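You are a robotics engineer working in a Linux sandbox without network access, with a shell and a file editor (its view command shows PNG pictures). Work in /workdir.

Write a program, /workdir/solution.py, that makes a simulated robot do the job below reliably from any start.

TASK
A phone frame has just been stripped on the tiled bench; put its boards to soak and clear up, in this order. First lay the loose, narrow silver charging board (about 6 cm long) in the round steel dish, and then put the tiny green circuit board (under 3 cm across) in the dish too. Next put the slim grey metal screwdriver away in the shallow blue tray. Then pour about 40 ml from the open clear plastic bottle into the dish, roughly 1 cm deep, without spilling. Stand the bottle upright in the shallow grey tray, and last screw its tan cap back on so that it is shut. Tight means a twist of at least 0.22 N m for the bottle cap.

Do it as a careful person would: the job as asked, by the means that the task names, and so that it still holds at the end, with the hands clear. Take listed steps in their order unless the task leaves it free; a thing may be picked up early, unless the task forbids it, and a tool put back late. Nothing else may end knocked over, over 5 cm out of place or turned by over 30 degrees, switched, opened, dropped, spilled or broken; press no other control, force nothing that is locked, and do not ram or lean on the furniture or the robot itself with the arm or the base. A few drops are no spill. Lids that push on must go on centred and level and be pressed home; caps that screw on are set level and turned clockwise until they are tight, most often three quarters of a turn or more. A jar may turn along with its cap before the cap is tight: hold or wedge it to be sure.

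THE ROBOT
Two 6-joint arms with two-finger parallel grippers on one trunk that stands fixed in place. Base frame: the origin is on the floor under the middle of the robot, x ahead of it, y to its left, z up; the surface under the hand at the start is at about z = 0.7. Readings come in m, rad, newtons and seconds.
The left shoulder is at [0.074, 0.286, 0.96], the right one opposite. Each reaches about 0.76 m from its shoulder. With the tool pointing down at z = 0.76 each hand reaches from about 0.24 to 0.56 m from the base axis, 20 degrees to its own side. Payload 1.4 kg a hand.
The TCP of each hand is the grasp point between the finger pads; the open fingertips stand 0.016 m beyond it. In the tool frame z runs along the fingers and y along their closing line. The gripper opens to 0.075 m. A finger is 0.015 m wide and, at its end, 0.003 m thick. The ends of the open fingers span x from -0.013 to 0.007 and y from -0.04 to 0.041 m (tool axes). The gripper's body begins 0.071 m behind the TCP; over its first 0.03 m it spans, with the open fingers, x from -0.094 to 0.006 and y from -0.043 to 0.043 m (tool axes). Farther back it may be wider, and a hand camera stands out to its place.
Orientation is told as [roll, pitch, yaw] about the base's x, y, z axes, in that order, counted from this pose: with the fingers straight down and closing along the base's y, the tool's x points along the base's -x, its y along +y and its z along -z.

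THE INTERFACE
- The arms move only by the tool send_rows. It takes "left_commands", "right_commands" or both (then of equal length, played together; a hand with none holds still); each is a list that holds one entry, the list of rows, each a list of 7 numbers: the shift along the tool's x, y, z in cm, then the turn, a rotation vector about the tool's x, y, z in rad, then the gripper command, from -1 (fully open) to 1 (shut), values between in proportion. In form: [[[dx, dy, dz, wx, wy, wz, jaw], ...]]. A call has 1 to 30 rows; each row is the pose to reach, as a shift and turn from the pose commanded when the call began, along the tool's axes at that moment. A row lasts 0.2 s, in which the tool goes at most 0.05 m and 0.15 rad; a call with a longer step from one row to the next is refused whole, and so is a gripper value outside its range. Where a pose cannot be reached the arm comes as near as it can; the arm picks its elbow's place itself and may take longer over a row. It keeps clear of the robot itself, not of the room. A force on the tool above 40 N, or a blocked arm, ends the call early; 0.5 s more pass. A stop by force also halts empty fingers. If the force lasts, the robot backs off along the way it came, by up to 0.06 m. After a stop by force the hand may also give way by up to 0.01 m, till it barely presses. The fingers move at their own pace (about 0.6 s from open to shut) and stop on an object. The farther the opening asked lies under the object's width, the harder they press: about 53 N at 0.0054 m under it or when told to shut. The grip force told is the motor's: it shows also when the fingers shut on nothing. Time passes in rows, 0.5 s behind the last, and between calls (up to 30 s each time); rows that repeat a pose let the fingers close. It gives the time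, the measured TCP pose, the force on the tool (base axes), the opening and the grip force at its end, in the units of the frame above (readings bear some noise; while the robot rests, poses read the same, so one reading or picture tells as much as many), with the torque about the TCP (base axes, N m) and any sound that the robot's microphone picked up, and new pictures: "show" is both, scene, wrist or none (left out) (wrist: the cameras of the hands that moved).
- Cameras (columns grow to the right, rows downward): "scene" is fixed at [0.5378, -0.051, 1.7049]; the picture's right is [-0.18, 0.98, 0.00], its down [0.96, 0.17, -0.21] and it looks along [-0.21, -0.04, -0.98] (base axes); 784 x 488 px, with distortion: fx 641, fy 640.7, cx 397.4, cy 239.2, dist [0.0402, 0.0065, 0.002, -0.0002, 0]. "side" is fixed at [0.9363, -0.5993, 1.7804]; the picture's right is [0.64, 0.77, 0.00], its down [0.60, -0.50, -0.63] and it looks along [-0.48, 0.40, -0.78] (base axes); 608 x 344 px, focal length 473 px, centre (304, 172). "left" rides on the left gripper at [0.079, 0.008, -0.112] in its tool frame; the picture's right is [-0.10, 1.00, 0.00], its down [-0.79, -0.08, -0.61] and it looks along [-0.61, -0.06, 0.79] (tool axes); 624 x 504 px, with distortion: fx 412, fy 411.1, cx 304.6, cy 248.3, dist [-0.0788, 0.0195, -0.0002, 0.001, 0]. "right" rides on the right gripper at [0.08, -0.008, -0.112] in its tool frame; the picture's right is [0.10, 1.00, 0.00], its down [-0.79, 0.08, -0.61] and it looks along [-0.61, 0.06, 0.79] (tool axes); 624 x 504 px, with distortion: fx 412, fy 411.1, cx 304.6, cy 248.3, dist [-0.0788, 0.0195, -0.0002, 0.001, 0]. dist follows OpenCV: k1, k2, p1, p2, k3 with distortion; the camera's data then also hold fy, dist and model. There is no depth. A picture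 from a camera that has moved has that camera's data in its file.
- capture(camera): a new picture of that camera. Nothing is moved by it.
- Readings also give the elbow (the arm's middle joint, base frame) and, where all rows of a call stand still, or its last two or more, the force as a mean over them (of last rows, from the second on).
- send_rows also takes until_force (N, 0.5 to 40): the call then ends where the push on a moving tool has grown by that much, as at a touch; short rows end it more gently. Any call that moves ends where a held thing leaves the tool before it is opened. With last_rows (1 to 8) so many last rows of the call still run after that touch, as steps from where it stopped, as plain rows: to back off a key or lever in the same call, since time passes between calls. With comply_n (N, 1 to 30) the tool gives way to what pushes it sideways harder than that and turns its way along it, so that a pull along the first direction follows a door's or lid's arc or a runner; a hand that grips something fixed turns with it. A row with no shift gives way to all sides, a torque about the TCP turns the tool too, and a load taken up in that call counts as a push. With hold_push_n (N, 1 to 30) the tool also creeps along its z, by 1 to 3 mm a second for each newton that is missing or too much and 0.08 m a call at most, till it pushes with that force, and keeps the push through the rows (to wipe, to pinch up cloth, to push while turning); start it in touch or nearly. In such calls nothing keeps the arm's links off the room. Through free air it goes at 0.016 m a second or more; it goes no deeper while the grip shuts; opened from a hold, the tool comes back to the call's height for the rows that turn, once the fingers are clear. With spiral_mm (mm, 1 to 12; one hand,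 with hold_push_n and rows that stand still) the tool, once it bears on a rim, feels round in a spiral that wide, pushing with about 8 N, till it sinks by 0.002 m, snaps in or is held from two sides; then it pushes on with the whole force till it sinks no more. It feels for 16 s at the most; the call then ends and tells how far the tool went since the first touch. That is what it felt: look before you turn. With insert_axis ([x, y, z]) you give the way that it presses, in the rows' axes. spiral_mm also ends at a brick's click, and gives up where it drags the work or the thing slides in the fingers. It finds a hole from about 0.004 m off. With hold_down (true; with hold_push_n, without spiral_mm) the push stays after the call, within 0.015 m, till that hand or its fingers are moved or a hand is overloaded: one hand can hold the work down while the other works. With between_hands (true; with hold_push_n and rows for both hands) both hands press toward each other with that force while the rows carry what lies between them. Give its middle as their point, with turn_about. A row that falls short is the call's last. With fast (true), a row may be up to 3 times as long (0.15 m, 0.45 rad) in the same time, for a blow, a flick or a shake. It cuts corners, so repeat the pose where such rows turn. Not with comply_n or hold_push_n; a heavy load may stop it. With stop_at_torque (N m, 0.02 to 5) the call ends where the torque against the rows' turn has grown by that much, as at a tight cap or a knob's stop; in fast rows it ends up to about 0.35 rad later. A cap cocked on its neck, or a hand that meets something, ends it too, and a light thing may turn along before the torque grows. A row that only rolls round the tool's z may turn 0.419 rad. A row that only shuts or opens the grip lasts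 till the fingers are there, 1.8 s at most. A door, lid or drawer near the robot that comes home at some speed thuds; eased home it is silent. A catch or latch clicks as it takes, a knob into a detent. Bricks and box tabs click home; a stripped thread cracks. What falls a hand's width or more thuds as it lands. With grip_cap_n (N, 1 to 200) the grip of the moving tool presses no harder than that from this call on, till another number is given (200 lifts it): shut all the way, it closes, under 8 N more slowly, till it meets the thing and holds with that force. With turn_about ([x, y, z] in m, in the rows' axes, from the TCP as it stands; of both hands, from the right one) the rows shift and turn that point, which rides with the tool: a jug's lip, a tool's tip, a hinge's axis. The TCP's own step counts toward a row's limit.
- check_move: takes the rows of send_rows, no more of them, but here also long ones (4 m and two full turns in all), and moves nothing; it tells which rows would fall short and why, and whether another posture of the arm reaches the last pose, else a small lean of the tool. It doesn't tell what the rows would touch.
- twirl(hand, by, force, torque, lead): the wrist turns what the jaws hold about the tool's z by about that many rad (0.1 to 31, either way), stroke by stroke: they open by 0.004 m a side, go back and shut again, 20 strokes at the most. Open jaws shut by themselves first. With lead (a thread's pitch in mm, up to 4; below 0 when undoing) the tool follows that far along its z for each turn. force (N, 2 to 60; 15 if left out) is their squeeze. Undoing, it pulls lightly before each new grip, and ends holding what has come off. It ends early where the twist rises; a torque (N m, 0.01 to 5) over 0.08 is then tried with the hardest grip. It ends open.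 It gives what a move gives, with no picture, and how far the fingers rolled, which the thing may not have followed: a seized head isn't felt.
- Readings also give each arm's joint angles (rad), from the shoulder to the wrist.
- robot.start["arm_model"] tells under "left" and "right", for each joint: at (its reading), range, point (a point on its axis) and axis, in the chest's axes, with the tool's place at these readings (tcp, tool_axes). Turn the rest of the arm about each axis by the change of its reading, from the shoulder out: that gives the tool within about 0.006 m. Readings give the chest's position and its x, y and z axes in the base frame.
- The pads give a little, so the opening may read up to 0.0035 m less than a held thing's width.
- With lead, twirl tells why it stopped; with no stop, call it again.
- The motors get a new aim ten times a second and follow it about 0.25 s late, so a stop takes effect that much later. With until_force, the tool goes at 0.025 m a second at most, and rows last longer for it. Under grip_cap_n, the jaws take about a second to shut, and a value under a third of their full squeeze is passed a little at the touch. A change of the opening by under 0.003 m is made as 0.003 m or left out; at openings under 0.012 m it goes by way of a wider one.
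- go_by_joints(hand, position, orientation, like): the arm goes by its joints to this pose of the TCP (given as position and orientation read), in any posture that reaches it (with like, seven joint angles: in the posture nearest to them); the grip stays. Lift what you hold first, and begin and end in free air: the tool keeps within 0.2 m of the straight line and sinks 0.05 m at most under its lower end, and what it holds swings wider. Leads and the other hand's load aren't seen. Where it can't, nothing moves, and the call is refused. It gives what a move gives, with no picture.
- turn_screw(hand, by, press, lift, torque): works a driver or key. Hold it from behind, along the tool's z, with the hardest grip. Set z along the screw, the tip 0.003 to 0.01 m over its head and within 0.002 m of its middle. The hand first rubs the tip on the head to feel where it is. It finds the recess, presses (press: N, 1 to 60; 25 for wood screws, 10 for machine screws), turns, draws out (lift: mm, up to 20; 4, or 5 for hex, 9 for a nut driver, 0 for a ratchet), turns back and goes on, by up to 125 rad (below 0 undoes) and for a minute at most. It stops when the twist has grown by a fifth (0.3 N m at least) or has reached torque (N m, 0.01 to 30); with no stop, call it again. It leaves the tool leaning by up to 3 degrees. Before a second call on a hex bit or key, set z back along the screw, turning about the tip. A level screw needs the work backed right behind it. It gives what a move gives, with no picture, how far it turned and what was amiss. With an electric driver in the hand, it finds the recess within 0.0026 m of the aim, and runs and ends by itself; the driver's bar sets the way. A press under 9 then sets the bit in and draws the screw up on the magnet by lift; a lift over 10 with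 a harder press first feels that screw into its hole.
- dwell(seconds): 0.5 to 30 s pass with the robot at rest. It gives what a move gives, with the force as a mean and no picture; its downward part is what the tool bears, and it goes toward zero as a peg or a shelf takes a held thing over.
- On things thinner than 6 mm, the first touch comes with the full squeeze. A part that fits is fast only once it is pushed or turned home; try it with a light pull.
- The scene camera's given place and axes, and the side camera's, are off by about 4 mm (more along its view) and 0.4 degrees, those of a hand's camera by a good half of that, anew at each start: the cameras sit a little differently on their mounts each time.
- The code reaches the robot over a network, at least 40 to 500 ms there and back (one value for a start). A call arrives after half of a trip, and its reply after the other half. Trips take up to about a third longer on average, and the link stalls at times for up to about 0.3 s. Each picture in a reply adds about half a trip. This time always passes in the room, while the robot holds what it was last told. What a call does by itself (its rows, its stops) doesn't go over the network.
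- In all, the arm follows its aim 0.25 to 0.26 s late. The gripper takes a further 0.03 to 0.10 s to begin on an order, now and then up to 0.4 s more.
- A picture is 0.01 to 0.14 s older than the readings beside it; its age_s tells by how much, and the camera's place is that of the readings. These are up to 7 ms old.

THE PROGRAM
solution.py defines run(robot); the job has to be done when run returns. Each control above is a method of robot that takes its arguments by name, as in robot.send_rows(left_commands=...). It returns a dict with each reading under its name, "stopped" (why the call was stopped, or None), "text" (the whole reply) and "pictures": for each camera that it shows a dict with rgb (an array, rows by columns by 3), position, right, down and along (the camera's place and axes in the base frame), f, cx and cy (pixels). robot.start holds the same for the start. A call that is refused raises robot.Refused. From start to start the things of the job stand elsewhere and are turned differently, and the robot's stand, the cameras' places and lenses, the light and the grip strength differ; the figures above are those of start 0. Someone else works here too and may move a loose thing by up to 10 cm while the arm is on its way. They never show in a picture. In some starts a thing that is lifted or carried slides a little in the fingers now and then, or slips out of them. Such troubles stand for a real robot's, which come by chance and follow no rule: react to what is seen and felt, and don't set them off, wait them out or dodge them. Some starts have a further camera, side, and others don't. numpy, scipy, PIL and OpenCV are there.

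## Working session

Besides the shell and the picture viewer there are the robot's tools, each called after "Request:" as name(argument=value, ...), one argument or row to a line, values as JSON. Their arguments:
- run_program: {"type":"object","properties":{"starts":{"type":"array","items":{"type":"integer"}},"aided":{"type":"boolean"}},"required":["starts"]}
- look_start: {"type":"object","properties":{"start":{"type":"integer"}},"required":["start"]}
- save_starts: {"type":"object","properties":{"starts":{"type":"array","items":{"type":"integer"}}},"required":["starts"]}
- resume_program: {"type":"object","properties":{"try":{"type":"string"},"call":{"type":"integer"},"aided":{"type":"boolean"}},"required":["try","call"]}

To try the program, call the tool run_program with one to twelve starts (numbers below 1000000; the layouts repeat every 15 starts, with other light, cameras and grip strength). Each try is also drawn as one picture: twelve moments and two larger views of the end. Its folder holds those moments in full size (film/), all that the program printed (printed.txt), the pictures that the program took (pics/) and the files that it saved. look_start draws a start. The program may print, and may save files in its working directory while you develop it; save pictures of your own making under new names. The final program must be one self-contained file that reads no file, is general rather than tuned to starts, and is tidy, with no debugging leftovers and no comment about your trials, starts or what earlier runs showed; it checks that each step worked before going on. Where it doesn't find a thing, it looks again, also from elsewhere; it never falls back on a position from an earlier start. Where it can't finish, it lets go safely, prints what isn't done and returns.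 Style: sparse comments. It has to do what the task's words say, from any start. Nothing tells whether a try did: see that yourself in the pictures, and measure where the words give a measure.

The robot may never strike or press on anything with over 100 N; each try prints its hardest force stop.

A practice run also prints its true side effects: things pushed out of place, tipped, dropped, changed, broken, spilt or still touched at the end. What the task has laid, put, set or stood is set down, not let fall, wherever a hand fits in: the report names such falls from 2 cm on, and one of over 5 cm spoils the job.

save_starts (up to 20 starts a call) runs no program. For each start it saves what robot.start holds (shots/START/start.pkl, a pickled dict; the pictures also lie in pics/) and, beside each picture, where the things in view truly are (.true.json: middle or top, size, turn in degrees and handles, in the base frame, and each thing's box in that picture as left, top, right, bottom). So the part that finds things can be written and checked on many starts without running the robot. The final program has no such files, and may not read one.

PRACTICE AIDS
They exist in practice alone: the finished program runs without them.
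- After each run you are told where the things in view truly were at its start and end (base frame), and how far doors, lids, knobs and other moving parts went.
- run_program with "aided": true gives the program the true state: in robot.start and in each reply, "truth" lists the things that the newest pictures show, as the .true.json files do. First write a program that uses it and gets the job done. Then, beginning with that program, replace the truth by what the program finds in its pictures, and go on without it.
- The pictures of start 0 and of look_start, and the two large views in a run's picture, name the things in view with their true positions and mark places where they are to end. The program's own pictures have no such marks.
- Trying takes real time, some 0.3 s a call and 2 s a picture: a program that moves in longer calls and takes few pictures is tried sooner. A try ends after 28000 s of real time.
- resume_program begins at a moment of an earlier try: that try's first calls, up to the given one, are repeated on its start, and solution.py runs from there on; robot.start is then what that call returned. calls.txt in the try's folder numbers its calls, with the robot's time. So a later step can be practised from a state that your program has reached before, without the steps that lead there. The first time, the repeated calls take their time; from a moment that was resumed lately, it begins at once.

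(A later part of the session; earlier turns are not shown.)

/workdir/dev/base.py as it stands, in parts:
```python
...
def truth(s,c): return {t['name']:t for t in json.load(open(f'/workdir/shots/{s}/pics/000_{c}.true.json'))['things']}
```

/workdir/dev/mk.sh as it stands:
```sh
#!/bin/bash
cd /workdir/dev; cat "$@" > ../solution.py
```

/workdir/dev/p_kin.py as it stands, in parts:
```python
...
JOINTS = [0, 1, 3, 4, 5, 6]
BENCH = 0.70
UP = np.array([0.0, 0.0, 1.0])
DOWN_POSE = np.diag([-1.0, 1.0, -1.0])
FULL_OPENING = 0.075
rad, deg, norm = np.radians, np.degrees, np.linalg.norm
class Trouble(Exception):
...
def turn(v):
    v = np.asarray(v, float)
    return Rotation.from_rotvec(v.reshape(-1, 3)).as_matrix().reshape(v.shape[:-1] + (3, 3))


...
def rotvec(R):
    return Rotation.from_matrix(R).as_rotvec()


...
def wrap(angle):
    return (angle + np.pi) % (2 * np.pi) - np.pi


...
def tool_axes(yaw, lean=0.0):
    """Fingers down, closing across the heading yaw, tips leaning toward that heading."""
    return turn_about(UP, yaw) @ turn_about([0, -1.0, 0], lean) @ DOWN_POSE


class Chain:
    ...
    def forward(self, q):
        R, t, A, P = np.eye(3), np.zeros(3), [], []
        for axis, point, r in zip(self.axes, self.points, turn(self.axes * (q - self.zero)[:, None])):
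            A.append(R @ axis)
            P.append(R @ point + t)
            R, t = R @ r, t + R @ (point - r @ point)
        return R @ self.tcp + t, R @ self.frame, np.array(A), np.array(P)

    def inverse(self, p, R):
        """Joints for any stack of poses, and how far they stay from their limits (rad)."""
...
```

```bash
cd /workdir/dev; cat > p_arm.py <<'E'


class Arm(Chain):
    """An arm whose true joints differ from their readings, and whose joints stick."""

    MASSES = [1.5, 1.0, 0.45, 0.4, 0.7]
    PLAY = rad(0.18)

    def __init__(self, robot, hand):
        super().__init__(robot.start, hand)
        self.robot, self.hand = robot, hand
        self.sign = 1 if hand == "right" else -1
        self.offset, self.sag = np.zeros(6), np.zeros(6)
        self.lead, self.play, self.stick = np.zeros(6), 0.0, np.ones(6)
        self.jaw, self.q, self.state = -1.0, None, None
        self.read(robot.start)

    def read(self, state):
        self.state = state
        R = Rotation.from_euler("xyz", state[self.hand + "_orientation"]).as_matrix() @ DOWN_POSE
        q = np.array(state[self.hand + "_joint angles"])[JOINTS]
        fine = self.inverse(np.array(state[self.hand + "_position"]), R)[0]
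        q = (q + fine) / 2 if abs(fine - q).max() < 0.006 else q
        if self.q is not None:
            self.play = float(np.clip(self.play + (q[0] - self.q[0]) / self.PLAY, -1, 1))
        self.q, self.reading = q, (np.array(state[self.hand + "_position"]), R)

    def value(self, name):
        return np.array(self.state[f"{self.hand}_{name}"])

    def load(self, q):
        """Rough gravity torque on each joint."""
        p, R, A, P = self.forward(q)
        centres = np.array([(P[1] + P[2]) / 2, (P[2] + P[3]) / 2, (P[3] + P[4]) / 2, P[5], p + R @ [-0.03, 0, -0.09]])
        weights = np.outer(self.MASSES, -9.8 * UP)
        return np.array([A[j] @ np.cross(centres - P[j], weights)[max(j - 1, 0):].sum(0) for j in range(6)])

    def error(self, q, play):
        return self.offset + self.sag * self.load(q) - np.eye(6)[0] * self.PLAY * play

    def pose(self):
        return self.forward(self.q + self.error(self.q, self.play))[:2]

    def solve(self, p, R):
        q, margin = self.inverse(np.asarray(p), R)
        if margin < -0.02:
            raise Trouble(f"the {self.hand} arm cannot reach {np.round(p, 3)}")
        q = q - self.error(q, 0)
        q[0] += self.PLAY * np.clip(self.play + (q[0] + self.PLAY * self.play - self.q[0]) / self.PLAY * 3, -1, 1)
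        return np.clip(q, self.limits[:, 0] + 0.015, self.limits[:, 1] - 0.015)

    def friction(self, q):
        return self.stick * rad([0.2, 0.14, 0.2, 0.28, 0.24, 0.26] + abs(self.load(q)) * [0, 0.055, 0.03, 0.03, 0, 0])

    def send(self, rows, **options):
        reply = self.robot.send_rows(**{self.hand + "_commands": [rows]}, **options)
        self.read(reply)
        return reply

    def follow(self, path, **options):
        """Run through joint positions, commanding each joint ahead by its friction."""
        for first in range(0, len(path), 28):
            begin, lead, last, rows = self.q, self.lead.copy(), self.q.copy(), []
            p0, R0 = self.forward(begin + lead)[:2]
            for q in path[first:first + 28]:
                moves = abs(q - last) > rad(0.06)
                lead = np.where(moves, np.sign(q - last) * self.friction(q), lead)
                last = np.where(moves, q, last)
                aim = np.clip(q + lead, self.limits[:, 0] + 0.005, self.limits[:, 1] - 0.005)
                p, R = self.forward(aim)[:2]
                rows.append([*map(float, R0.T @ (p - p0) * 100), *map(float, rotvec(R0.T @ R)), self.jaw])
            reply = self.send(rows + rows[-1:], **options)
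            band, travel = self.friction(self.q), self.q - begin
            slid = (abs(travel) > rad(0.25)) & (travel * lead > 0)
            self.lead = np.where(slid, lead, np.clip(aim - self.q, -band, band))
            if reply["stopped"] or "out of reach" in reply["text"]:
                return reply["stopped"] or "out of reach"
        return None

    def line(self, p, R, step=0.02, swing=0.1, about=np.zeros(3), **options):
        p0, R0 = self.pose()
        w, a, b = rotvec(R @ R0.T), p0 + R0 @ about, p + R @ about
        n = int(max(norm(p - p0) / step, norm(w) / swing)) + 1
        frames = [(f, turn(w * f) @ R0) for f in np.arange(1, n + 1) / n]
        return self.follow([self.solve(a + (b - a) * f - M @ about, M) for f, M in frames], **options)

    def settle(self, p, R, tolerance=0.001, tries=4):
        for _ in range(tries):
            here, frame = self.pose()
            if norm(here - p) < tolerance and norm(rotvec(frame @ R.T)) < tolerance * 8:
                break
            self.line(p, R)

    def grip(self, width, rows=4, **options):
        self.jaw = float(np.clip(1 - 2 * width / FULL_OPENING, -1, 1))
        self.send([[0, 0, 0, 0, 0, 0, self.jaw]] * rows, **options)
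        return float(self.value("grip_width"))
E
cat > xlog.py <<'E'


import pickle
np.set_printoptions(precision=4, suppress=True, linewidth=160)
class Logged:
    def __init__(s, robot):
        s._r = robot; s.start = robot.start; s.Refused = robot.Refused; s.log = [('start', {}, robot.start)]; s.truth = {}; s.note(robot.start)
    def note(s, o):
        for t in o.get('truth', []) or []: s.truth[t['name']] = t
    def __getattr__(s, name):
        def f(**k):
            o = getattr(s._r, name)(**k); s.log.append((name, k, o)); s.note(o)
            extra = [l for l in o['text'].split('\n') if not l.startswith(('t:', 'left_', 'right_', 'chest', 'left joints', 'right joints', 'taken'))]
            if o.get('stopped') or extra: print('  [call %d %s]' % (len(s.log) - 1, name), o.get('stopped'), extra)
            return o
        return f
    def save(s): pickle.dump(s.log, open('log.pkl', 'wb'))
    def c(s, n):
        return np.array(s.truth[NAMES[n]]['centre'])
    def yaw(s, n):
        return rad(s.truth[NAMES[n]]['yaw'])
NAMES = dict(bottle='alcohol bottle', blue='blue board tray', grey='grey scrap tray', cap='bottle cap', charger='charging board', chip='small circuit board', driver='grey precision screwdriver', dish='steel alcohol dish')
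def rep(a, tag, p=None, R=None):
    x, M = a.pose()
    print(tag, 'p', x, 'err', '' if p is None else ((x - p) * 1000).round(1), '' if R is None else deg(rotvec(M @ R.T)).round(1), 'w', a.value('grip_width'), a.value('grasp_force'), 'F', a.value('contact_force'), 'M', a.value('moment'), 't', a.state['t'])
def run(robot):
    r = Logged(robot)
    try:
        main(r)
    finally:
        r.save()
E
cat > x4.py <<'E'
def main(r):
    L, Rr = Arm(r, 'left'), Arm(r, 'right')
    L.offset = rad([-0.45, 0.87, -0.77, 1.15, 0.12, -1.26]); Rr.offset = rad([-0.49, 0.52, -0.01, 0.64, -0.71, -3.14])
    c = r.c('chip'); yaw = r.yaw('chip')
    L.line(np.array([.3, .2, .95]), tool_axes(rad(-30)))
    for k, (dy, lean, depth, wd) in enumerate([(0, 0, .003, .04), (0, 10, .008, .04), (90, 10, .008, .042), (0, -10, .015, .04)]):
        c = r.c('chip'); yaw = r.yaw('chip') + rad(dy)
        yaw = wrap((yaw + rad(30)) * 2) / 2 - rad(30)
        R = tool_axes(yaw, rad(lean)); p = c * [1, 1, 0] + UP * BENCH - R @ [0.002, 0, 0.015]
        L.grip(wd)
        L.line(p + UP * .05, R); rep(L, 'above', p + UP * .05, R)
        L.line(p + UP * .012, R); rep(L, 'near', p + UP * .012, R)
        for i in range(3):
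            L.settle(p + UP * .012, R, tries=1); rep(L, 'settle', p + UP * .012, R)
        r.capture(camera='left')
        L.line(p - UP * depth, R, step=.004); rep(L, 'down', p, R)
        r.capture(camera='left')
        L.grip(0, rows=8, grip_cap_n=15); rep(L, 'shut', p, R)
        r.capture(camera='left')
        L.line(p + UP * .03, R, step=.006); rep(L, 'up', p, R)
        r.capture(camera='left'); print(r.truth[NAMES['chip']])
        if L.value('grip_width') > .01:
            L.line(p + UP * .001, R, step=.006); L.grip(wd); L.line(p + UP * .05, R); r.capture(camera='left')
E
./mk.sh p_kin.py p_arm.py xlog.py x4.py
```

```text
(no output)
```

Request:
run_program(
  starts=[0],
  aided=true,
)

```text
start 0: the program ran to its end; ended at 78 s after 50 calls; force stops 1, the hardest at 40 N; side effects: none; picture: runs/005_start0/film.png
truly, at the start (base frame, m): charging board middle [0.334, 0.073, 0.702], turned 14.0 degrees; dish top [0.529, -0.134, 0.704], turned 172.0 degrees; small circuit board middle [0.327, 0.174, 0.701], turned -60.0 degrees; steel alcohol dish middle [0.529, -0.134, 0.716], turned 172.0 degrees; grey precision screwdriver middle [0.443, 0.214, 0.704], turned 33.0 degrees; board tray top [0.505, 0.061, 0.702], turned 6.0 degrees; alcohol bottle middle [0.611, -0.286, 0.778], turned 104.0 degrees; scrap tray top [0.363, -0.298, 0.702], turned -175.0 degrees; bottle cap middle [0.39, -0.06, 0.711], turned -90.0 degrees; grey scrap tray middle [0.363, -0.298, 0.712], turned -175.0 degrees; blue board tray middle [0.505, 0.061, 0.712], turned 6.0 degrees
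truly, at the end (base frame, m): charging board middle [0.334, 0.073, 0.702], turned 14.0 degrees; dish top [0.529, -0.134, 0.704], turned 172.0 degrees; small circuit board middle [0.379, 0.146, 0.701], turned -63.0 degrees; steel alcohol dish middle [0.529, -0.134, 0.716], turned 172.0 degrees; grey precision screwdriver middle [0.443, 0.214, 0.704], turned 33.0 degrees; board tray top [0.507, 0.067, 0.702], turned 14.0 degrees; alcohol bottle middle [0.611, -0.286, 0.778], turned 104.0 degrees; scrap tray top [0.363, -0.298, 0.702], turned -175.0 degrees; blue board tray middle [0.507, 0.067, 0.712], turned 14.0 degrees; bottle cap middle [0.39, -0.06, 0.711], turned -90.0 degrees; foil tape strip middle [0.634, -0.062, 0.702], turned -90.0 degrees; empty red can middle [0.616, 0.354, 0.768], turned -132.0 degrees; grey scrap tray middle [0.363, -0.298, 0.712], turned -175.0 degrees; foil tape tail middle [0.654, -0.062, 0.702], turned to -0.2 degrees (shut 0.0, open 100.0); white backlight panel middle [0.717, 0.226, 0.713], turned -128.0 degrees; foil tape tail middle [0.67, -0.062, 0.702], turned to 0.2 degrees (shut 0.0, open 100.0)
truly, parts that move: foil tape tail turns from 0 (shut) to 100 (open) degrees: -0.2 at the start, -0.2 to -0.2 on the way, -0.2 at the end; far board catch slides from 0 (shut) to 1 (open) mm: -0 at the start, -0 to -0 on the way, -0 at the end; foil tape tail turns from 0 (shut) to 100 (open) degrees: -0.2 at the start, -0.2 to -0.2 on the way, -0.2 at the end; foil tape tail turns from 0 (shut) to 100 (open) degrees: 0.2 at the start, 0.2 to 0.2 on the way, 0.2 at the end
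4  0.4 -0.6] [ 0.   0.  -0.3] w 0.0421 0.1 F [-3.5  1.4  2.3] M [-0.02  0.03  0.02] t 49.0
settle p [0.3769 0.1432 0.7265] err [-0.4  0.4 -0.6] [ 0.   0.  -0.3] w 0.0421 0.1 F [-3.5  1.4  2.3] M [-0.02  0.03  0.02] t 49.0
settle p [0.3769 0.1432 0.7265] err [-0.4  0.4 -0.6] [ 0.   0.  -0.3] w 0.0421 0.1 F [-3.5  1.4  2.3] M [-0.02  0.03  0.02] t 49.0
down p [0.381  0.1412 0.7146] err [ 3.6 -1.7 -0.5] [-0.1 -0.7  0.2] w 0.0421 0.5 F [-3.3  0.5  7.3] M [0.08 0.05 0.03] t 51.2
shut p [0.3828 0.1414 0.7148] err [ 5.5 -1.4 -0.3] [ 0.2 -0.8  0.1] w 0.0262 13.4 F [-1.7  1.6  6.6] M [0.13 0.14 0.01] t 55.0
up p [0.3693 0.1457 0.7352] err [-8.   2.8 20.1] [0.5 1.2 0. ] w 0.0262 13.7 F [ 1.8 -0.5 -2.6] M [ 0.03 -0.01  0.03] t 57.4
{'name': 'small circuit board', 'centre': [0.367, 0.144, 0.721], 'size': [0.028, 0.024, 0.001], 'yaw': -70.0, 'tilt': 2, 'foot_top_z': [0.72, 0.722]}
above p [0.3838 0.1334 0.7647] err [ 1.3 -0.3  0.3] [-0.3 -0.2 -0.3] w 0.0392 0.0 F [-1.4  1.5  0.6] M [-0.05  0.02 -0.02] t 68.6
near p [0.3818 0.1337 0.7268] err [-0.8  0.   0.4] [0.4 0.  0. ] w 0.0392 0.1 F [ 1.5 -0.3  2.3] M [-0.01  0.06 -0.07] t 69.9
settle p [0.3818 0.1337 0.7268] err [-0.8  0.   0.4] [0.4 0.  0. ] w 0.0392 0.1 F [ 1.5 -0.3  2.3] M [-0.01  0.06 -0.07] t 69.9
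settle p [0.3818 0.1337 0.7268] err [-0.8  0.   0.4] [0.4 0.  0. ] w 0.0392 0.1 F [ 1.5 -0.3  2.3] M [-0.01  0.06 -0.07] t 69.9
settle p [0.3818 0.1337 0.7268] err [-0.8  0.   0.4] [0.4 0.  0. ] w 0.0392 0.1 F [ 1.5 -0.3  2.3] M [-0.01  0.06 -0.07] t 69.9
down p [0.3806 0.141  0.7156] err [-2.   7.3  1.1] [ 2.4  0.6 -0.1] w 0.039 0.1 F [-5.2  2.6  9. ] M [-0.13 -0.13  0.03] t 72.5
  [call 47 send_rows] stopped in row 1 (left hand): the force on the tool passed its limit at 40 N (the readings are from after the stop); the commanded pose is now the measured one ['stops so far: 1, the hardest at 40 N', 'stopped in row 1 (left hand): the force on the tool passed its limit at 40 N (the readings are from after the stop); the commanded pose is now the measured one']
shut p [0.3855 0.1427 0.7209] err [3.  9.  6.5] [ 3.4 -0.  -0.4] w 0.0186 0.2 F [-2.3  1.   1.9] M [0.06 0.01 0.03] t 75.4
  [call 49 send_rows] None ['stops so far: 1, the hardest at 40 N']
up p [0.3808 0.1329 0.745 ] err [-1.7 -0.8 30.6] [-0.2 -0.   0.1] w 0.0 40.5 F [ 3.1 -1.  -2.3] M [ 0.03 -0.1   0.01] t 77.6
{'name': 'small circuit board', 'centre': [0.379, 0.146, 0.701], 'size': [0.028, 0.024, 0.001], 'yaw': -63.0, 'tilt': 0, 'foot_top_z': [0.7, 0.701]}
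```

```bash
cd /workdir; ls; ls dev; cat runs/005_start0/printed.txt | head -80; cat dev/p_kin.py; cat dev/p_arm.py
```

```text
dev
pics
runs
shots
solution.py
start0
tab.py
v
base.py
e1.py
e10.py
e11.py
e12.py
e13.py
e2.py
e3.py
e4.py
e5.py
e6.py
e7.py
e8.py
e9.py
kin.py
lay.py
mk.sh
mont.py
p_arm.py
p_kin.py
views0.pkl
views0f.pkl
x1.py
x2.py
x3.py
x4.py
xarm.py
xlib.py
xlog.py
above p [0.3269 0.171  0.7665] err [-1.1 -1.3  1.5] [-0.2  0.1 -0.2] w 0.04 0.1 F [0.7 0.3 1.4] M [-0.02  0.    0.04] t 7.3
near p [0.3284 0.1735 0.7275] err [0.4 1.2 0.5] [-0.2 -0.3 -0. ] w 0.04 0.0 F [-0.2 -1.5  1.6] M [-0.02  0.04  0.06] t 8.7
settle p [0.3257 0.1722 0.7264] err [-2.3 -0.  -0.6] [0.3 0.4 0.3] w 0.04 0.0 F [-2.3  1.5  1.4] M [-0.03  0.   -0.01] t 9.8
settle p [0.3324 0.1716 0.7274] err [ 4.4 -0.7  0.4] [-0.2 -0.6 -0.5] w 0.04 0.2 F [ 0.9 -0.5 -2.3] M [ 0.   -0.01  0.03] t 10.9
settle p [0.3241 0.1731 0.7264] err [-3.9  0.9 -0.6] [0.3 0.5 0.4] w 0.04 0.0 F [ 2.4 -1.3 -2.5] M [-0.03 -0.05  0.01] t 12.0
down p [0.3295 0.1709 0.7146] err [ 1.5 -1.4 -0.4] [ 0.   0.  -0.4] w 0.0399 0.1 F [-4.7  0.9  3.9] M [ 0.09 -0.1   0.03] t 14.0
shut p [0.3327 0.171  0.7141] err [ 4.7 -1.3 -0.9] [ 0.1 -0.4 -0.5] w 0.0 30.0 F [-1.8  1.   2.4] M [ 0.05 -0.05  0.01] t 18.9
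up p [0.3251 0.1734 0.7426] err [-2.9  1.1 27.6] [-0.1  0.   0.4] w 0.0 30.0 F [ 2.  -0.1 -1.9] M [ 0.05 -0.03 -0.05] t 21.3
{'name': 'small circuit board', 'centre': [0.375, 0.143, 0.701], 'size': [0.028, 0.024, 0.001], 'yaw': -81.0, 'tilt': 0, 'foot_top_z': [0.7, 0.701]}
above p [0.3766 0.1439 0.7661] err [1.7 0.3 1. ] [-0.  -0.1  0.3] w 0.04 0.1 F [-0.2 -1.1 -1.4] M [ 0.01 -0.05  0.03] t 25.4
near p [0.3745 0.1424 0.7268] err [-0.4 -1.2 -0.3] [-0.1 -0.2 -0.4] w 0.04 0.0 F [ 2.2 -0.5 -0.1] M [0.05 0.04 0.  ] t 26.8
settle p [0.3748 0.1432 0.7265] err [-0.1 -0.4 -0.6] [0.1 0.2 0.1] w 0.04 0.0 F [-3.1  0.8  1.3] M [ 0.07 -0.01 -0.03] t 28.0
settle p [0.3748 0.1432 0.7265] err [-0.1 -0.4 -0.6] [0.1 0.2 0.1] w 0.04 0.0 F [-3.1  0.8  1.3] M [ 0.07 -0.01 -0.03] t 28.0
settle p [0.3748 0.1432 0.7265] err [-0.1 -0.4 -0.6] [0.1 0.2 0.1] w 0.04 0.0 F [-3.1  0.8  1.3] M [ 0.07 -0.01 -0.03] t 28.0
down p [0.376  0.1442 0.7147] err [ 1.1  0.5 -0.4] [-0.   0.   0.1] w 0.0399 0.1 F [-3.4  0.7  7.2] M [ 0.02 -0.12  0.01] t 30.2
shut p [0.3795 0.1431 0.7147] err [ 4.6 -0.5 -0.4] [-0.2 -0.6  0. ] w 0.0202 11.5 F [-2.   0.7  7.8] M [0.01 0.11 0.01] t 37.7
up p [0.3704 0.1465 0.737 ] err [-4.5  2.9 21.8] [ 0.5  1.  -0. ] w 0.0006 0.0 F [ 0.1  0.7 -1.8] M [ 0.04 -0.06 -0.07] t 40.2
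{'name': 'small circuit board', 'centre': [0.378, 0.143, 0.701], 'size': [0.028, 0.024, 0.001], 'yaw': -76.0, 'tilt': 0, 'foot_top_z': [0.7, 0.701]}
above p [0.3783 0.1423 0.7634] err [ 0.9 -0.6 -1.7] [-0.4 -0.1 -0.1] w 0.0421 0.0 F [ 0.7 -0.2 -1.1] M [-0.07  0.   -0.01] t 46.5
near p [0.3776 0.1426 0.7287] err [ 0.2 -0.2  1.6] [-0.1 -0.2  0.3] w 0.0421 0.1 F [ 0.3 -0.1  1.6] M [-0.01  0.04 -0.06] t 47.9
settle p [0.3769 0.1432 0.7265] err [-0.4  0.4 -0.6] [ 0.   0.  -0.3] w 0.0421 0.1 F [-3.5  1.4  2.3] M [-0.02  0.03  0.02] t 49.0
settle p [0.3769 0.1432 0.7265] err [-0.4  0.4 -0.6] [ 0.   0.  -0.3] w 0.0421 0.1 F [-3.5  1.4  2.3] M [-0.02  0.03  0.02] t 49.0
settle p [0.3769 0.1432 0.7265] err [-0.4  0.4 -0.6] [ 0.   0.  -0.3] w 0.0421 0.1 F [-3.5  1.4  2.3] M [-0.02  0.03  0.02] t 49.0
down p [0.381  0.1412 0.7146] err [ 3.6 -1.7 -0.5] [-0.1 -0.7  0.2] w 0.0421 0.5 F [-3.3  0.5  7.3] M [0.08 0.05 0.03] t 51.2
shut p [0.3828 0.1414 0.7148] err [ 5.5 -1.4 -0.3] [ 0.2 -0.8  0.1] w 0.0262 13.4 F [-1.7  1.6  6.6] M [0.13 0.14 0.01] t 55.0
up p [0.3693 0.1457 0.7352] err [-8.   2.8 20.1] [0.5 1.2 0. ] w 0.0262 13.7 F [ 1.8 -0.5 -2.6] M [ 0.03 -0.01  0.03] t 57.4
{'name': 'small circuit board', 'centre': [0.367, 0.144, 0.721], 'size': [0.028, 0.024, 0.001], 'yaw': -70.0, 'tilt': 2, 'foot_top_z': [0.72, 0.722]}
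above p [0.3838 0.1334 0.7647] err [ 1.3 -0.3  0.3] [-0.3 -0.2 -0.3] w 0.0392 0.0 F [-1.4  1.5  0.6] M [-0.05  0.02 -0.02] t 68.6
near p [0.3818 0.1337 0.7268] err [-0.8  0.   0.4] [0.4 0.  0. ] w 0.0392 0.1 F [ 1.5 -0.3  2.3] M [-0.01  0.06 -0.07] t 69.9
settle p [0.3818 0.1337 0.7268] err [-0.8  0.   0.4] [0.4 0.  0. ] w 0.0392 0.1 F [ 1.5 -0.3  2.3] M [-0.01  0.06 -0.07] t 69.9
settle p [0.3818 0.1337 0.7268] err [-0.8  0.   0.4] [0.4 0.  0. ] w 0.0392 0.1 F [ 1.5 -0.3  2.3] M [-0.01  0.06 -0.07] t 69.9
settle p [0.3818 0.1337 0.7268] err [-0.8  0.   0.4] [0.4 0.  0. ] w 0.0392 0.1 F [ 1.5 -0.3  2.3] M [-0.01  0.06 -0.07] t 69.9
down p [0.3806 0.141  0.7156] err [-2.   7.3  1.1] [ 2.4  0.6 -0.1] w 0.039 0.1 F [-5.2  2.6  9. ] M [-0.13 -0.13  0.03] t 72.5
  [call 47 send_rows] stopped in row 1 (left hand): the force on the tool passed its limit at 40 N (the readings are from after the stop); the commanded pose is now the measured one ['stops so far: 1, the hardest at 40 N', 'stopped in row 1 (left hand): the force on the tool passed its limit at 40 N (the readings are from after the stop); the commanded pose is now the measured one']
shut p [0.3855 0.1427 0.7209] err [3.  9.  6.5] [ 3.4 -0.  -0.4] w 0.0186 0.2 F [-2.3  1.   1.9] M [0.06 0.01 0.03] t 75.4
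  [call 49 send_rows] None ['stops so far: 1, the hardest at 40 N']
up p [0.3808 0.1329 0.745 ] err [-1.7 -0.8 30.6] [-0.2 -0.   0.1] w 0.0 40.5 F [ 3.1 -1.  -2.3] M [ 0.03 -0.1   0.01] t 77.6
{'name': 'small circuit board', 'centre': [0.379, 0.146, 0.701], 'size': [0.028, 0.024, 0.001], 'yaw': -63.0, 'tilt': 0, 'foot_top_z': [0.7, 0.701]}
"""Put two phone boards to soak, clear the screwdriver away, pour, and cap the bottle."""
import itertools

import cv2
import numpy as np
from scipy.ndimage import map_coordinates
from scipy.spatial.transform import Rotation

HANDS = ("left", "right")
JOINTS = [0, 1, 3, 4, 5, 6]
BENCH = 0.70
UP = np.array([0.0, 0.0, 1.0])
DOWN_POSE = np.diag([-1.0, 1.0, -1.0])
FULL_OPENING = 0.075
rad, deg, norm = np.radians, np.degrees, np.linalg.norm


class Trouble(Exception):
    pass


def turn(v):
    v = np.asarray(v, float)
    return Rotation.from_rotvec(v.reshape(-1, 3)).as_matrix().reshape(v.shape[:-1] + (3, 3))


def turn_about(axis, angle):
    return turn(np.multiply.outer(np.asarray(angle, float), axis))


def rotvec(R):
    return Rotation.from_matrix(R).as_rotvec()


def heading(angle):
    return np.stack([np.cos(angle), np.sin(angle), 0 * angle], -1)


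def wrap(angle):
    return (angle + np.pi) % (2 * np.pi) - np.pi


def nearest_rotation(M):
    u, _, v = np.linalg.svd(M)
    return u @ v


def tool_axes(yaw, lean=0.0):
    """Fingers down, closing across the heading yaw, tips leaning toward that heading."""
    return turn_about(UP, yaw) @ turn_about([0, -1.0, 0], lean) @ DOWN_POSE


class Chain:
    """Forward and closed-form inverse kinematics of one arm."""

    def __init__(self, start, hand):
        model = start["arm_model"][hand]
        C, origin = np.array(start["chest axes"]).T, np.array(start["chest position"])
        self.zero = np.array(model["at"])[JOINTS]
        self.limits = np.array(model["range"])[JOINTS]
        self.axes = np.array(model["axis"])[JOINTS] @ C.T
        self.axes /= norm(self.axes, axis=1)[:, None]
        self.points = np.array(model["point"])[JOINTS] @ C.T + origin
        self.tcp = C @ model["tcp"] + origin
        self.frame = nearest_rotation(C @ np.array(model["tool_axes"]).T)
        self.level = np.array([0, 0, np.pi / 2, 0, np.pi / 2, 0])
        p, R, A, P = self.forward(self.level)
        self.base, self.level_frame = P[0] * [1, 1, 0], R
        self.signs = np.sign([A[0, 2], 1, 1, 1, A[4, 2], A[5, 0]])
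        wrist = np.array([P[4, 0], P[5, 1], P[5, 2]])
        self.wrist = R.T @ (wrist - p)
        self.shoulder = complex(P[1, 0] - P[0, 0], P[1, 2])
        self.upper, self.fore = (complex(*(P[i + 1] - P[i])[::2]) for i in (1, 2))
        self.link = wrist[0] - P[3, 0]

    def forward(self, q):
        R, t, A, P = np.eye(3), np.zeros(3), [], []
        for axis, point, r in zip(self.axes, self.points, turn(self.axes * (q - self.zero)[:, None])):
            A.append(R @ axis)
            P.append(R @ point + t)
            R, t = R @ r, t + R @ (point - r @ point)
        return R @ self.tcp + t, R @ self.frame, np.array(A), np.array(P)

    def inverse(self, p, R):
        """Joints for any stack of poses, and how far they stay from their limits (rad)."""
        w = p + R @ self.wrist - self.base
        swing = np.arctan2(w[..., 1], w[..., 0])
        M = turn_about(UP, -swing) @ R @ self.level_frame.T
        pitch = np.arctan2(-M[..., 2, 0], M[..., 0, 0])
        side = np.arcsin(np.clip(M[..., 1, 0], -1, 1))
        roll = np.arctan2(-M[..., 1, 2], M[..., 1, 1])
        d = np.hypot(w[..., 0], w[..., 1]) + 1j * w[..., 2] - self.link * np.exp(-1j * pitch) - self.shoulder
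        a, b = abs(self.upper), abs(self.fore)
        cos = (abs(d) ** 2 - a * a - b * b) / (2 * a * b)
        bend = np.arccos(np.clip(cos, -1, 1))
        q2 = wrap(np.angle(self.upper) - np.angle(d) + np.angle(a + b * np.exp(-1j * bend)))
        q3 = bend + np.angle(self.fore) - np.angle(self.upper)
        q = np.stack([swing, q2, q3, wrap(pitch - q2 - q3), side, roll], -1) * self.signs + self.level
        margin = np.minimum(q - self.limits[:, 0], self.limits[:, 1] - q).min(-1)
        return q, np.minimum(margin, np.where(cos < 1, bend - 0.3, -0.3 - (cos - 1)))


class Arm(Chain):
    """An arm whose true joints differ from their readings, and whose joints stick."""

    MASSES = [1.5, 1.0, 0.45, 0.4, 0.7]
    PLAY = rad(0.18)

    def __init__(self, robot, hand):
        super().__init__(robot.start, hand)
        self.robot, self.hand = robot, hand
        self.sign = 1 if hand == "right" else -1
        self.offset, self.sag = np.zeros(6), np.zeros(6)
        self.lead, self.play, self.stick = np.zeros(6), 0.0, np.ones(6)
        self.jaw, self.q, self.state = -1.0, None, None
        self.read(robot.start)

    def read(self, state):
        self.state = state
        R = Rotation.from_euler("xyz", state[self.hand + "_orientation"]).as_matrix() @ DOWN_POSE
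        q = np.array(state[self.hand + "_joint angles"])[JOINTS]
        fine = self.inverse(np.array(state[self.hand + "_position"]), R)[0]
        q = (q + fine) / 2 if abs(fine - q).max() < 0.006 else q
        if self.q is not None:
            self.play = float(np.clip(self.play + (q[0] - self.q[0]) / self.PLAY, -1, 1))
        self.q, self.reading = q, (np.array(state[self.hand + "_position"]), R)

    def value(self, name):
        return np.array(self.state[f"{self.hand}_{name}"])

    def load(self, q):
        """Rough gravity torque on each joint."""
        p, R, A, P = self.forward(q)
        centres = np.array([(P[1] + P[2]) / 2, (P[2] + P[3]) / 2, (P[3] + P[4]) / 2, P[5], p + R @ [-0.03, 0, -0.09]])
        weights = np.outer(self.MASSES, -9.8 * UP)
        return np.array([A[j] @ np.cross(centres - P[j], weights)[max(j - 1, 0):].sum(0) for j in range(6)])

    def error(self, q, play):
        return self.offset + self.sag * self.load(q) - np.eye(6)[0] * self.PLAY * play

    def pose(self):
        return self.forward(self.q + self.error(self.q, self.play))[:2]

    def solve(self, p, R):
        q, margin = self.inverse(np.asarray(p), R)
        if margin < -0.02:
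            raise Trouble(f"the {self.hand} arm cannot reach {np.round(p, 3)}")
        q = q - self.error(q, 0)
        q[0] += self.PLAY * np.clip(self.play + (q[0] + self.PLAY * self.play - self.q[0]) / self.PLAY * 3, -1, 1)
        return np.clip(q, self.limits[:, 0] + 0.015, self.limits[:, 1] - 0.015)

    def friction(self, q):
        return self.stick * rad([0.2, 0.14, 0.2, 0.28, 0.24, 0.26] + abs(self.load(q)) * [0, 0.055, 0.03, 0.03, 0, 0])

    def send(self, rows, **options):
        reply = self.robot.send_rows(**{self.hand + "_commands": [rows]}, **options)
        self.read(reply)
        return reply

    def follow(self, path, **options):
        """Run through joint positions, commanding each joint ahead by its friction."""
        for first in range(0, len(path), 28):
            begin, lead, last, rows = self.q, self.lead.copy(), self.q.copy(), []
            p0, R0 = self.forward(begin + lead)[:2]
            for q in path[first:first + 28]:
                moves = abs(q - last) > rad(0.06)
                lead = np.where(moves, np.sign(q - last) * self.friction(q), lead)
                last = np.where(moves, q, last)
                aim = np.clip(q + lead, self.limits[:, 0] + 0.005, self.limits[:, 1] - 0.005)
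                p, R = self.forward(aim)[:2]
                rows.append([*map(float, R0.T @ (p - p0) * 100), *map(float, rotvec(R0.T @ R)), self.jaw])
            reply = self.send(rows + rows[-1:], **options)
            band, travel = self.friction(self.q), self.q - begin
            slid = (abs(travel) > rad(0.25)) & (travel * lead > 0)
            self.lead = np.where(slid, lead, np.clip(aim - self.q, -band, band))
            if reply["stopped"] or "out of reach" in reply["text"]:
                return reply["stopped"] or "out of reach"
        return None

    def line(self, p, R, step=0.02, swing=0.1, about=np.zeros(3), **options):
        p0, R0 = self.pose()
        w, a, b = rotvec(R @ R0.T), p0 + R0 @ about, p + R @ about
        n = int(max(norm(p - p0) / step, norm(w) / swing)) + 1
        frames = [(f, turn(w * f) @ R0) for f in np.arange(1, n + 1) / n]
        return self.follow([self.solve(a + (b - a) * f - M @ about, M) for f, M in frames], **options)

    def settle(self, p, R, tolerance=0.001, tries=4):
        for _ in range(tries):
            here, frame = self.pose()
            if norm(here - p) < tolerance and norm(rotvec(frame @ R.T)) < tolerance * 8:
                break
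            self.line(p, R)

    def grip(self, width, rows=4, **options):
        self.jaw = float(np.clip(1 - 2 * width / FULL_OPENING, -1, 1))
        self.send([[0, 0, 0, 0, 0, 0, self.jaw]] * rows, **options)
        return float(self.value("grip_width"))
```

```bash
cd /workdir/dev; cat xlog.py x4.py mk.sh base.py mont.py lay.py; ls ../runs/005_start0 ../runs/005_start0/pics
```

```text
import pickle
np.set_printoptions(precision=4, suppress=True, linewidth=160)
class Logged:
    def __init__(s, robot):
        s._r = robot; s.start = robot.start; s.Refused = robot.Refused; s.log = [('start', {}, robot.start)]; s.truth = {}; s.note(robot.start)
    def note(s, o):
        for t in o.get('truth', []) or []: s.truth[t['name']] = t
    def __getattr__(s, name):
        def f(**k):
            o = getattr(s._r, name)(**k); s.log.append((name, k, o)); s.note(o)
            extra = [l for l in o['text'].split('\n') if not l.startswith(('t:', 'left_', 'right_', 'chest', 'left joints', 'right joints', 'taken'))]
            if o.get('stopped') or extra: print('  [call %d %s]' % (len(s.log) - 1, name), o.get('stopped'), extra)
            return o
        return f
    def save(s): pickle.dump(s.log, open('log.pkl', 'wb'))
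    def c(s, n):
        return np.array(s.truth[NAMES[n]]['centre'])
    def yaw(s, n):
        return rad(s.truth[NAMES[n]]['yaw'])
NAMES = dict(bottle='alcohol bottle', blue='blue board tray', grey='grey scrap tray', cap='bottle cap', charger='charging board', chip='small circuit board', driver='grey precision screwdriver', dish='steel alcohol dish')
def rep(a, tag, p=None, R=None):
    x, M = a.pose()
    print(tag, 'p', x, 'err', '' if p is None else ((x - p) * 1000).round(1), '' if R is None else deg(rotvec(M @ R.T)).round(1), 'w', a.value('grip_width'), a.value('grasp_force'), 'F', a.value('contact_force'), 'M', a.value('moment'), 't', a.state['t'])
def run(robot):
    r = Logged(robot)
    try:
        main(r)
    finally:
        r.save()
def main(r):
    L, Rr = Arm(r, 'left'), Arm(r, 'right')
    L.offset = rad([-0.45, 0.87, -0.77, 1.15, 0.12, -1.26]); Rr.offset = rad([-0.49, 0.52, -0.01, 0.64, -0.71, -3.14])
    c = r.c('chip'); yaw = r.yaw('chip')
    L.line(np.array([.3, .2, .95]), tool_axes(rad(-30)))
    for k, (dy, lean, depth, wd) in enumerate([(0, 0, .003, .04), (0, 10, .008, .04), (90, 10, .008, .042), (0, -10, .015, .04)]):
        c = r.c('chip'); yaw = r.yaw('chip') + rad(dy)
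        yaw = wrap((yaw + rad(30)) * 2) / 2 - rad(30)
        R = tool_axes(yaw, rad(lean)); p = c * [1, 1, 0] + UP * BENCH - R @ [0.002, 0, 0.015]
        L.grip(wd)
        L.line(p + UP * .05, R); rep(L, 'above', p + UP * .05, R)
        L.line(p + UP * .012, R); rep(L, 'near', p + UP * .012, R)
        for i in range(3):
            L.settle(p + UP * .012, R, tries=1); rep(L, 'settle', p + UP * .012, R)
        r.capture(camera='left')
        L.line(p - UP * depth, R, step=.004); rep(L, 'down', p, R)
        r.capture(camera='left')
        L.grip(0, rows=8, grip_cap_n=15); rep(L, 'shut', p, R)
        r.capture(camera='left')
        L.line(p + UP * .03, R, step=.006); rep(L, 'up', p, R)
        r.capture(camera='left'); print(r.truth[NAMES['chip']])
        if L.value('grip_width') > .01:
            L.line(p + UP * .001, R, step=.006); L.grip(wd); L.line(p + UP * .05, R); r.capture(camera='left')
#!/bin/bash
cd /workdir/dev; cat "$@" > ../solution.py
import numpy as np, cv2, pickle, json, glob
from scipy.spatial.transform import Rotation as Rot
from scipy.optimize import least_squares
np.set_printoptions(precision=4, suppress=True, linewidth=160)
def camR(p): return np.column_stack([p['right'],p['down'],p['along']]).astype(float)
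def ortho(R):
    u,_,v=np.linalg.svd(R); return u@v
def proj(p,X,R=None,t=None):
    R=ortho(camR(p)) if R is None else R; t=np.array(p['position']) if t is None else t
    c=(np.atleast_2d(X)-t)@R; x=c[:,0]/c[:,2]; y=c[:,1]/c[:,2]
    d=p.get('dist',np.zeros(5)); r2=x*x+y*y; k=1+d[0]*r2+d[1]*r2**2+d[4]*r2**3
    xd=x*k+2*d[2]*x*y+d[3]*(r2+2*x*x); yd=y*k+d[2]*(r2+2*y*y)+2*d[3]*x*y
    return np.column_stack([xd*p['f']+p['cx'],yd*p.get('fy',p['f'])+p['cy']])
def load(s): return pickle.load(open(f'/workdir/shots/{s}/start.pkl','rb'))
def truth(s,c): return {t['name']:t for t in json.load(open(f'/workdir/shots/{s}/pics/000_{c}.true.json'))['things']}
import cv2,numpy as np,sys,glob,os
def mont(ims,cols,name,labels=None,scale=1.0):
    out=[]
    H=max(i.shape[0] for i in ims); W=max(i.shape[1] for i in ims)
    for k,i in enumerate(ims):
        if i.ndim==2: i=cv2.cvtColor(i,cv2.COLOR_GRAY2BGR)
        c=np.zeros((H,W,3),np.uint8); c[:i.shape[0],:i.shape[1]]=i
        c=cv2.resize(c,None,fx=scale,fy=scale,interpolation=cv2.INTER_AREA if scale<1 else cv2.INTER_CUBIC)
        if labels: cv2.putText(c,str(labels[k]),(4,16),0,0.5,(0,0,255),1,cv2.LINE_AA)
        out.append(c)
    while len(out)%cols: out.append(np.zeros_like(out[0]))
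    cv2.imwrite('/workdir/v/'+name+'.png',np.vstack([np.hstack(out[i:i+cols]) for i in range(0,len(out),cols)]))
if __name__=='__main__':
    run,cols,scale=sys.argv[1],int(sys.argv[2]),float(sys.argv[3])
    d=glob.glob(f'/workdir/runs/{run}*')[0]
    fs=[f for p in sys.argv[4:] for f in sorted(glob.glob(f'{d}/pics/{p}.png'))]
    mont([cv2.imread(f) for f in fs],cols,'m',[os.path.basename(f)[:-4] for f in fs],scale)
import json,glob,numpy as np
def layout(s):
    th={}
    for k in (s,s+15):
      for f in glob.glob(f'/workdir/shots/{k}/pics/*.true.json'):
        for t in json.load(open(f))['things']: th[t['name']]=t
    N=dict(bottle='alcohol bottle',blue='blue board tray',grey='grey scrap tray',cap='bottle cap',charger='charging board',chip='small circuit board',driver='grey precision screwdriver',dish='steel alcohol dish')
    if 'blue board tray' not in th: th['blue board tray']=dict(centre=[.57,.14,.712],yaw=-90)
    return {k:np.array([*th[n]['centre'][:2],np.radians(th[n]['yaw'])]) for k,n in N.items()}
../runs/005_start0:
calls.txt
film
film.png
log.pkl
pics
printed.txt
solution.py

../runs/005_start0/pics:
000_left.json
000_left.png
000_right.json
000_right.png
000_scene.json
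000_scene.png
000_side.json
000_side.png
009_left.json
009_left.png
012_left.json
012_left.png
014_left.json
014_left.png
017_left.json
017_left.png
023_left.json
023_left.png
025_left.json
025_left.png
029_left.json
029_left.png
031_left.json
031_left.png
037_left.json
037_left.png
039_left.json
039_left.png
042_left.json
042_left.png
044_left.json
044_left.png
049_left.json
049_left.png
054_left.json
054_left.png
056_left.json
056_left.png
059_left.json
059_left.png
061_left.json
061_left.png
```

```bash
cd /workdir/dev; python3 mont.py 005 4 0.7 '009_left' '012_left' '014_left' '017_left' '023_left' '025_left' '029_left' '031_left' '037_left' '039_left' '042_left' '044_left'; cat ../runs/005_start0/calls.txt | head -30 | cut -c1-250
```

```text
1 2.7 s send_rows
2 4.4 s send_rows
3 7.3 s send_rows
4 8.7 s send_rows
5 9.8 s send_rows
6 10.9 s send_rows
7 12.0 s send_rows
8 12.2 s capture
9 14.0 s send_rows
10 14.3 s capture
11 18.9 s send_rows
12 19.1 s capture
13 21.3 s send_rows
14 21.5 s capture
15 23.3 s send_rows
16 25.4 s send_rows
17 26.8 s send_rows
18 28.0 s send_rows
19 28.2 s capture
20 30.2 s send_rows
21 30.5 s capture
22 37.7 s send_rows
23 37.9 s capture
24 40.2 s send_rows
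25 40.4 s capture
26 42.2 s send_rows
27 46.5 s send_rows
28 47.9 s send_rows
29 49.0 s send_rows
30 49.2 s capture
```

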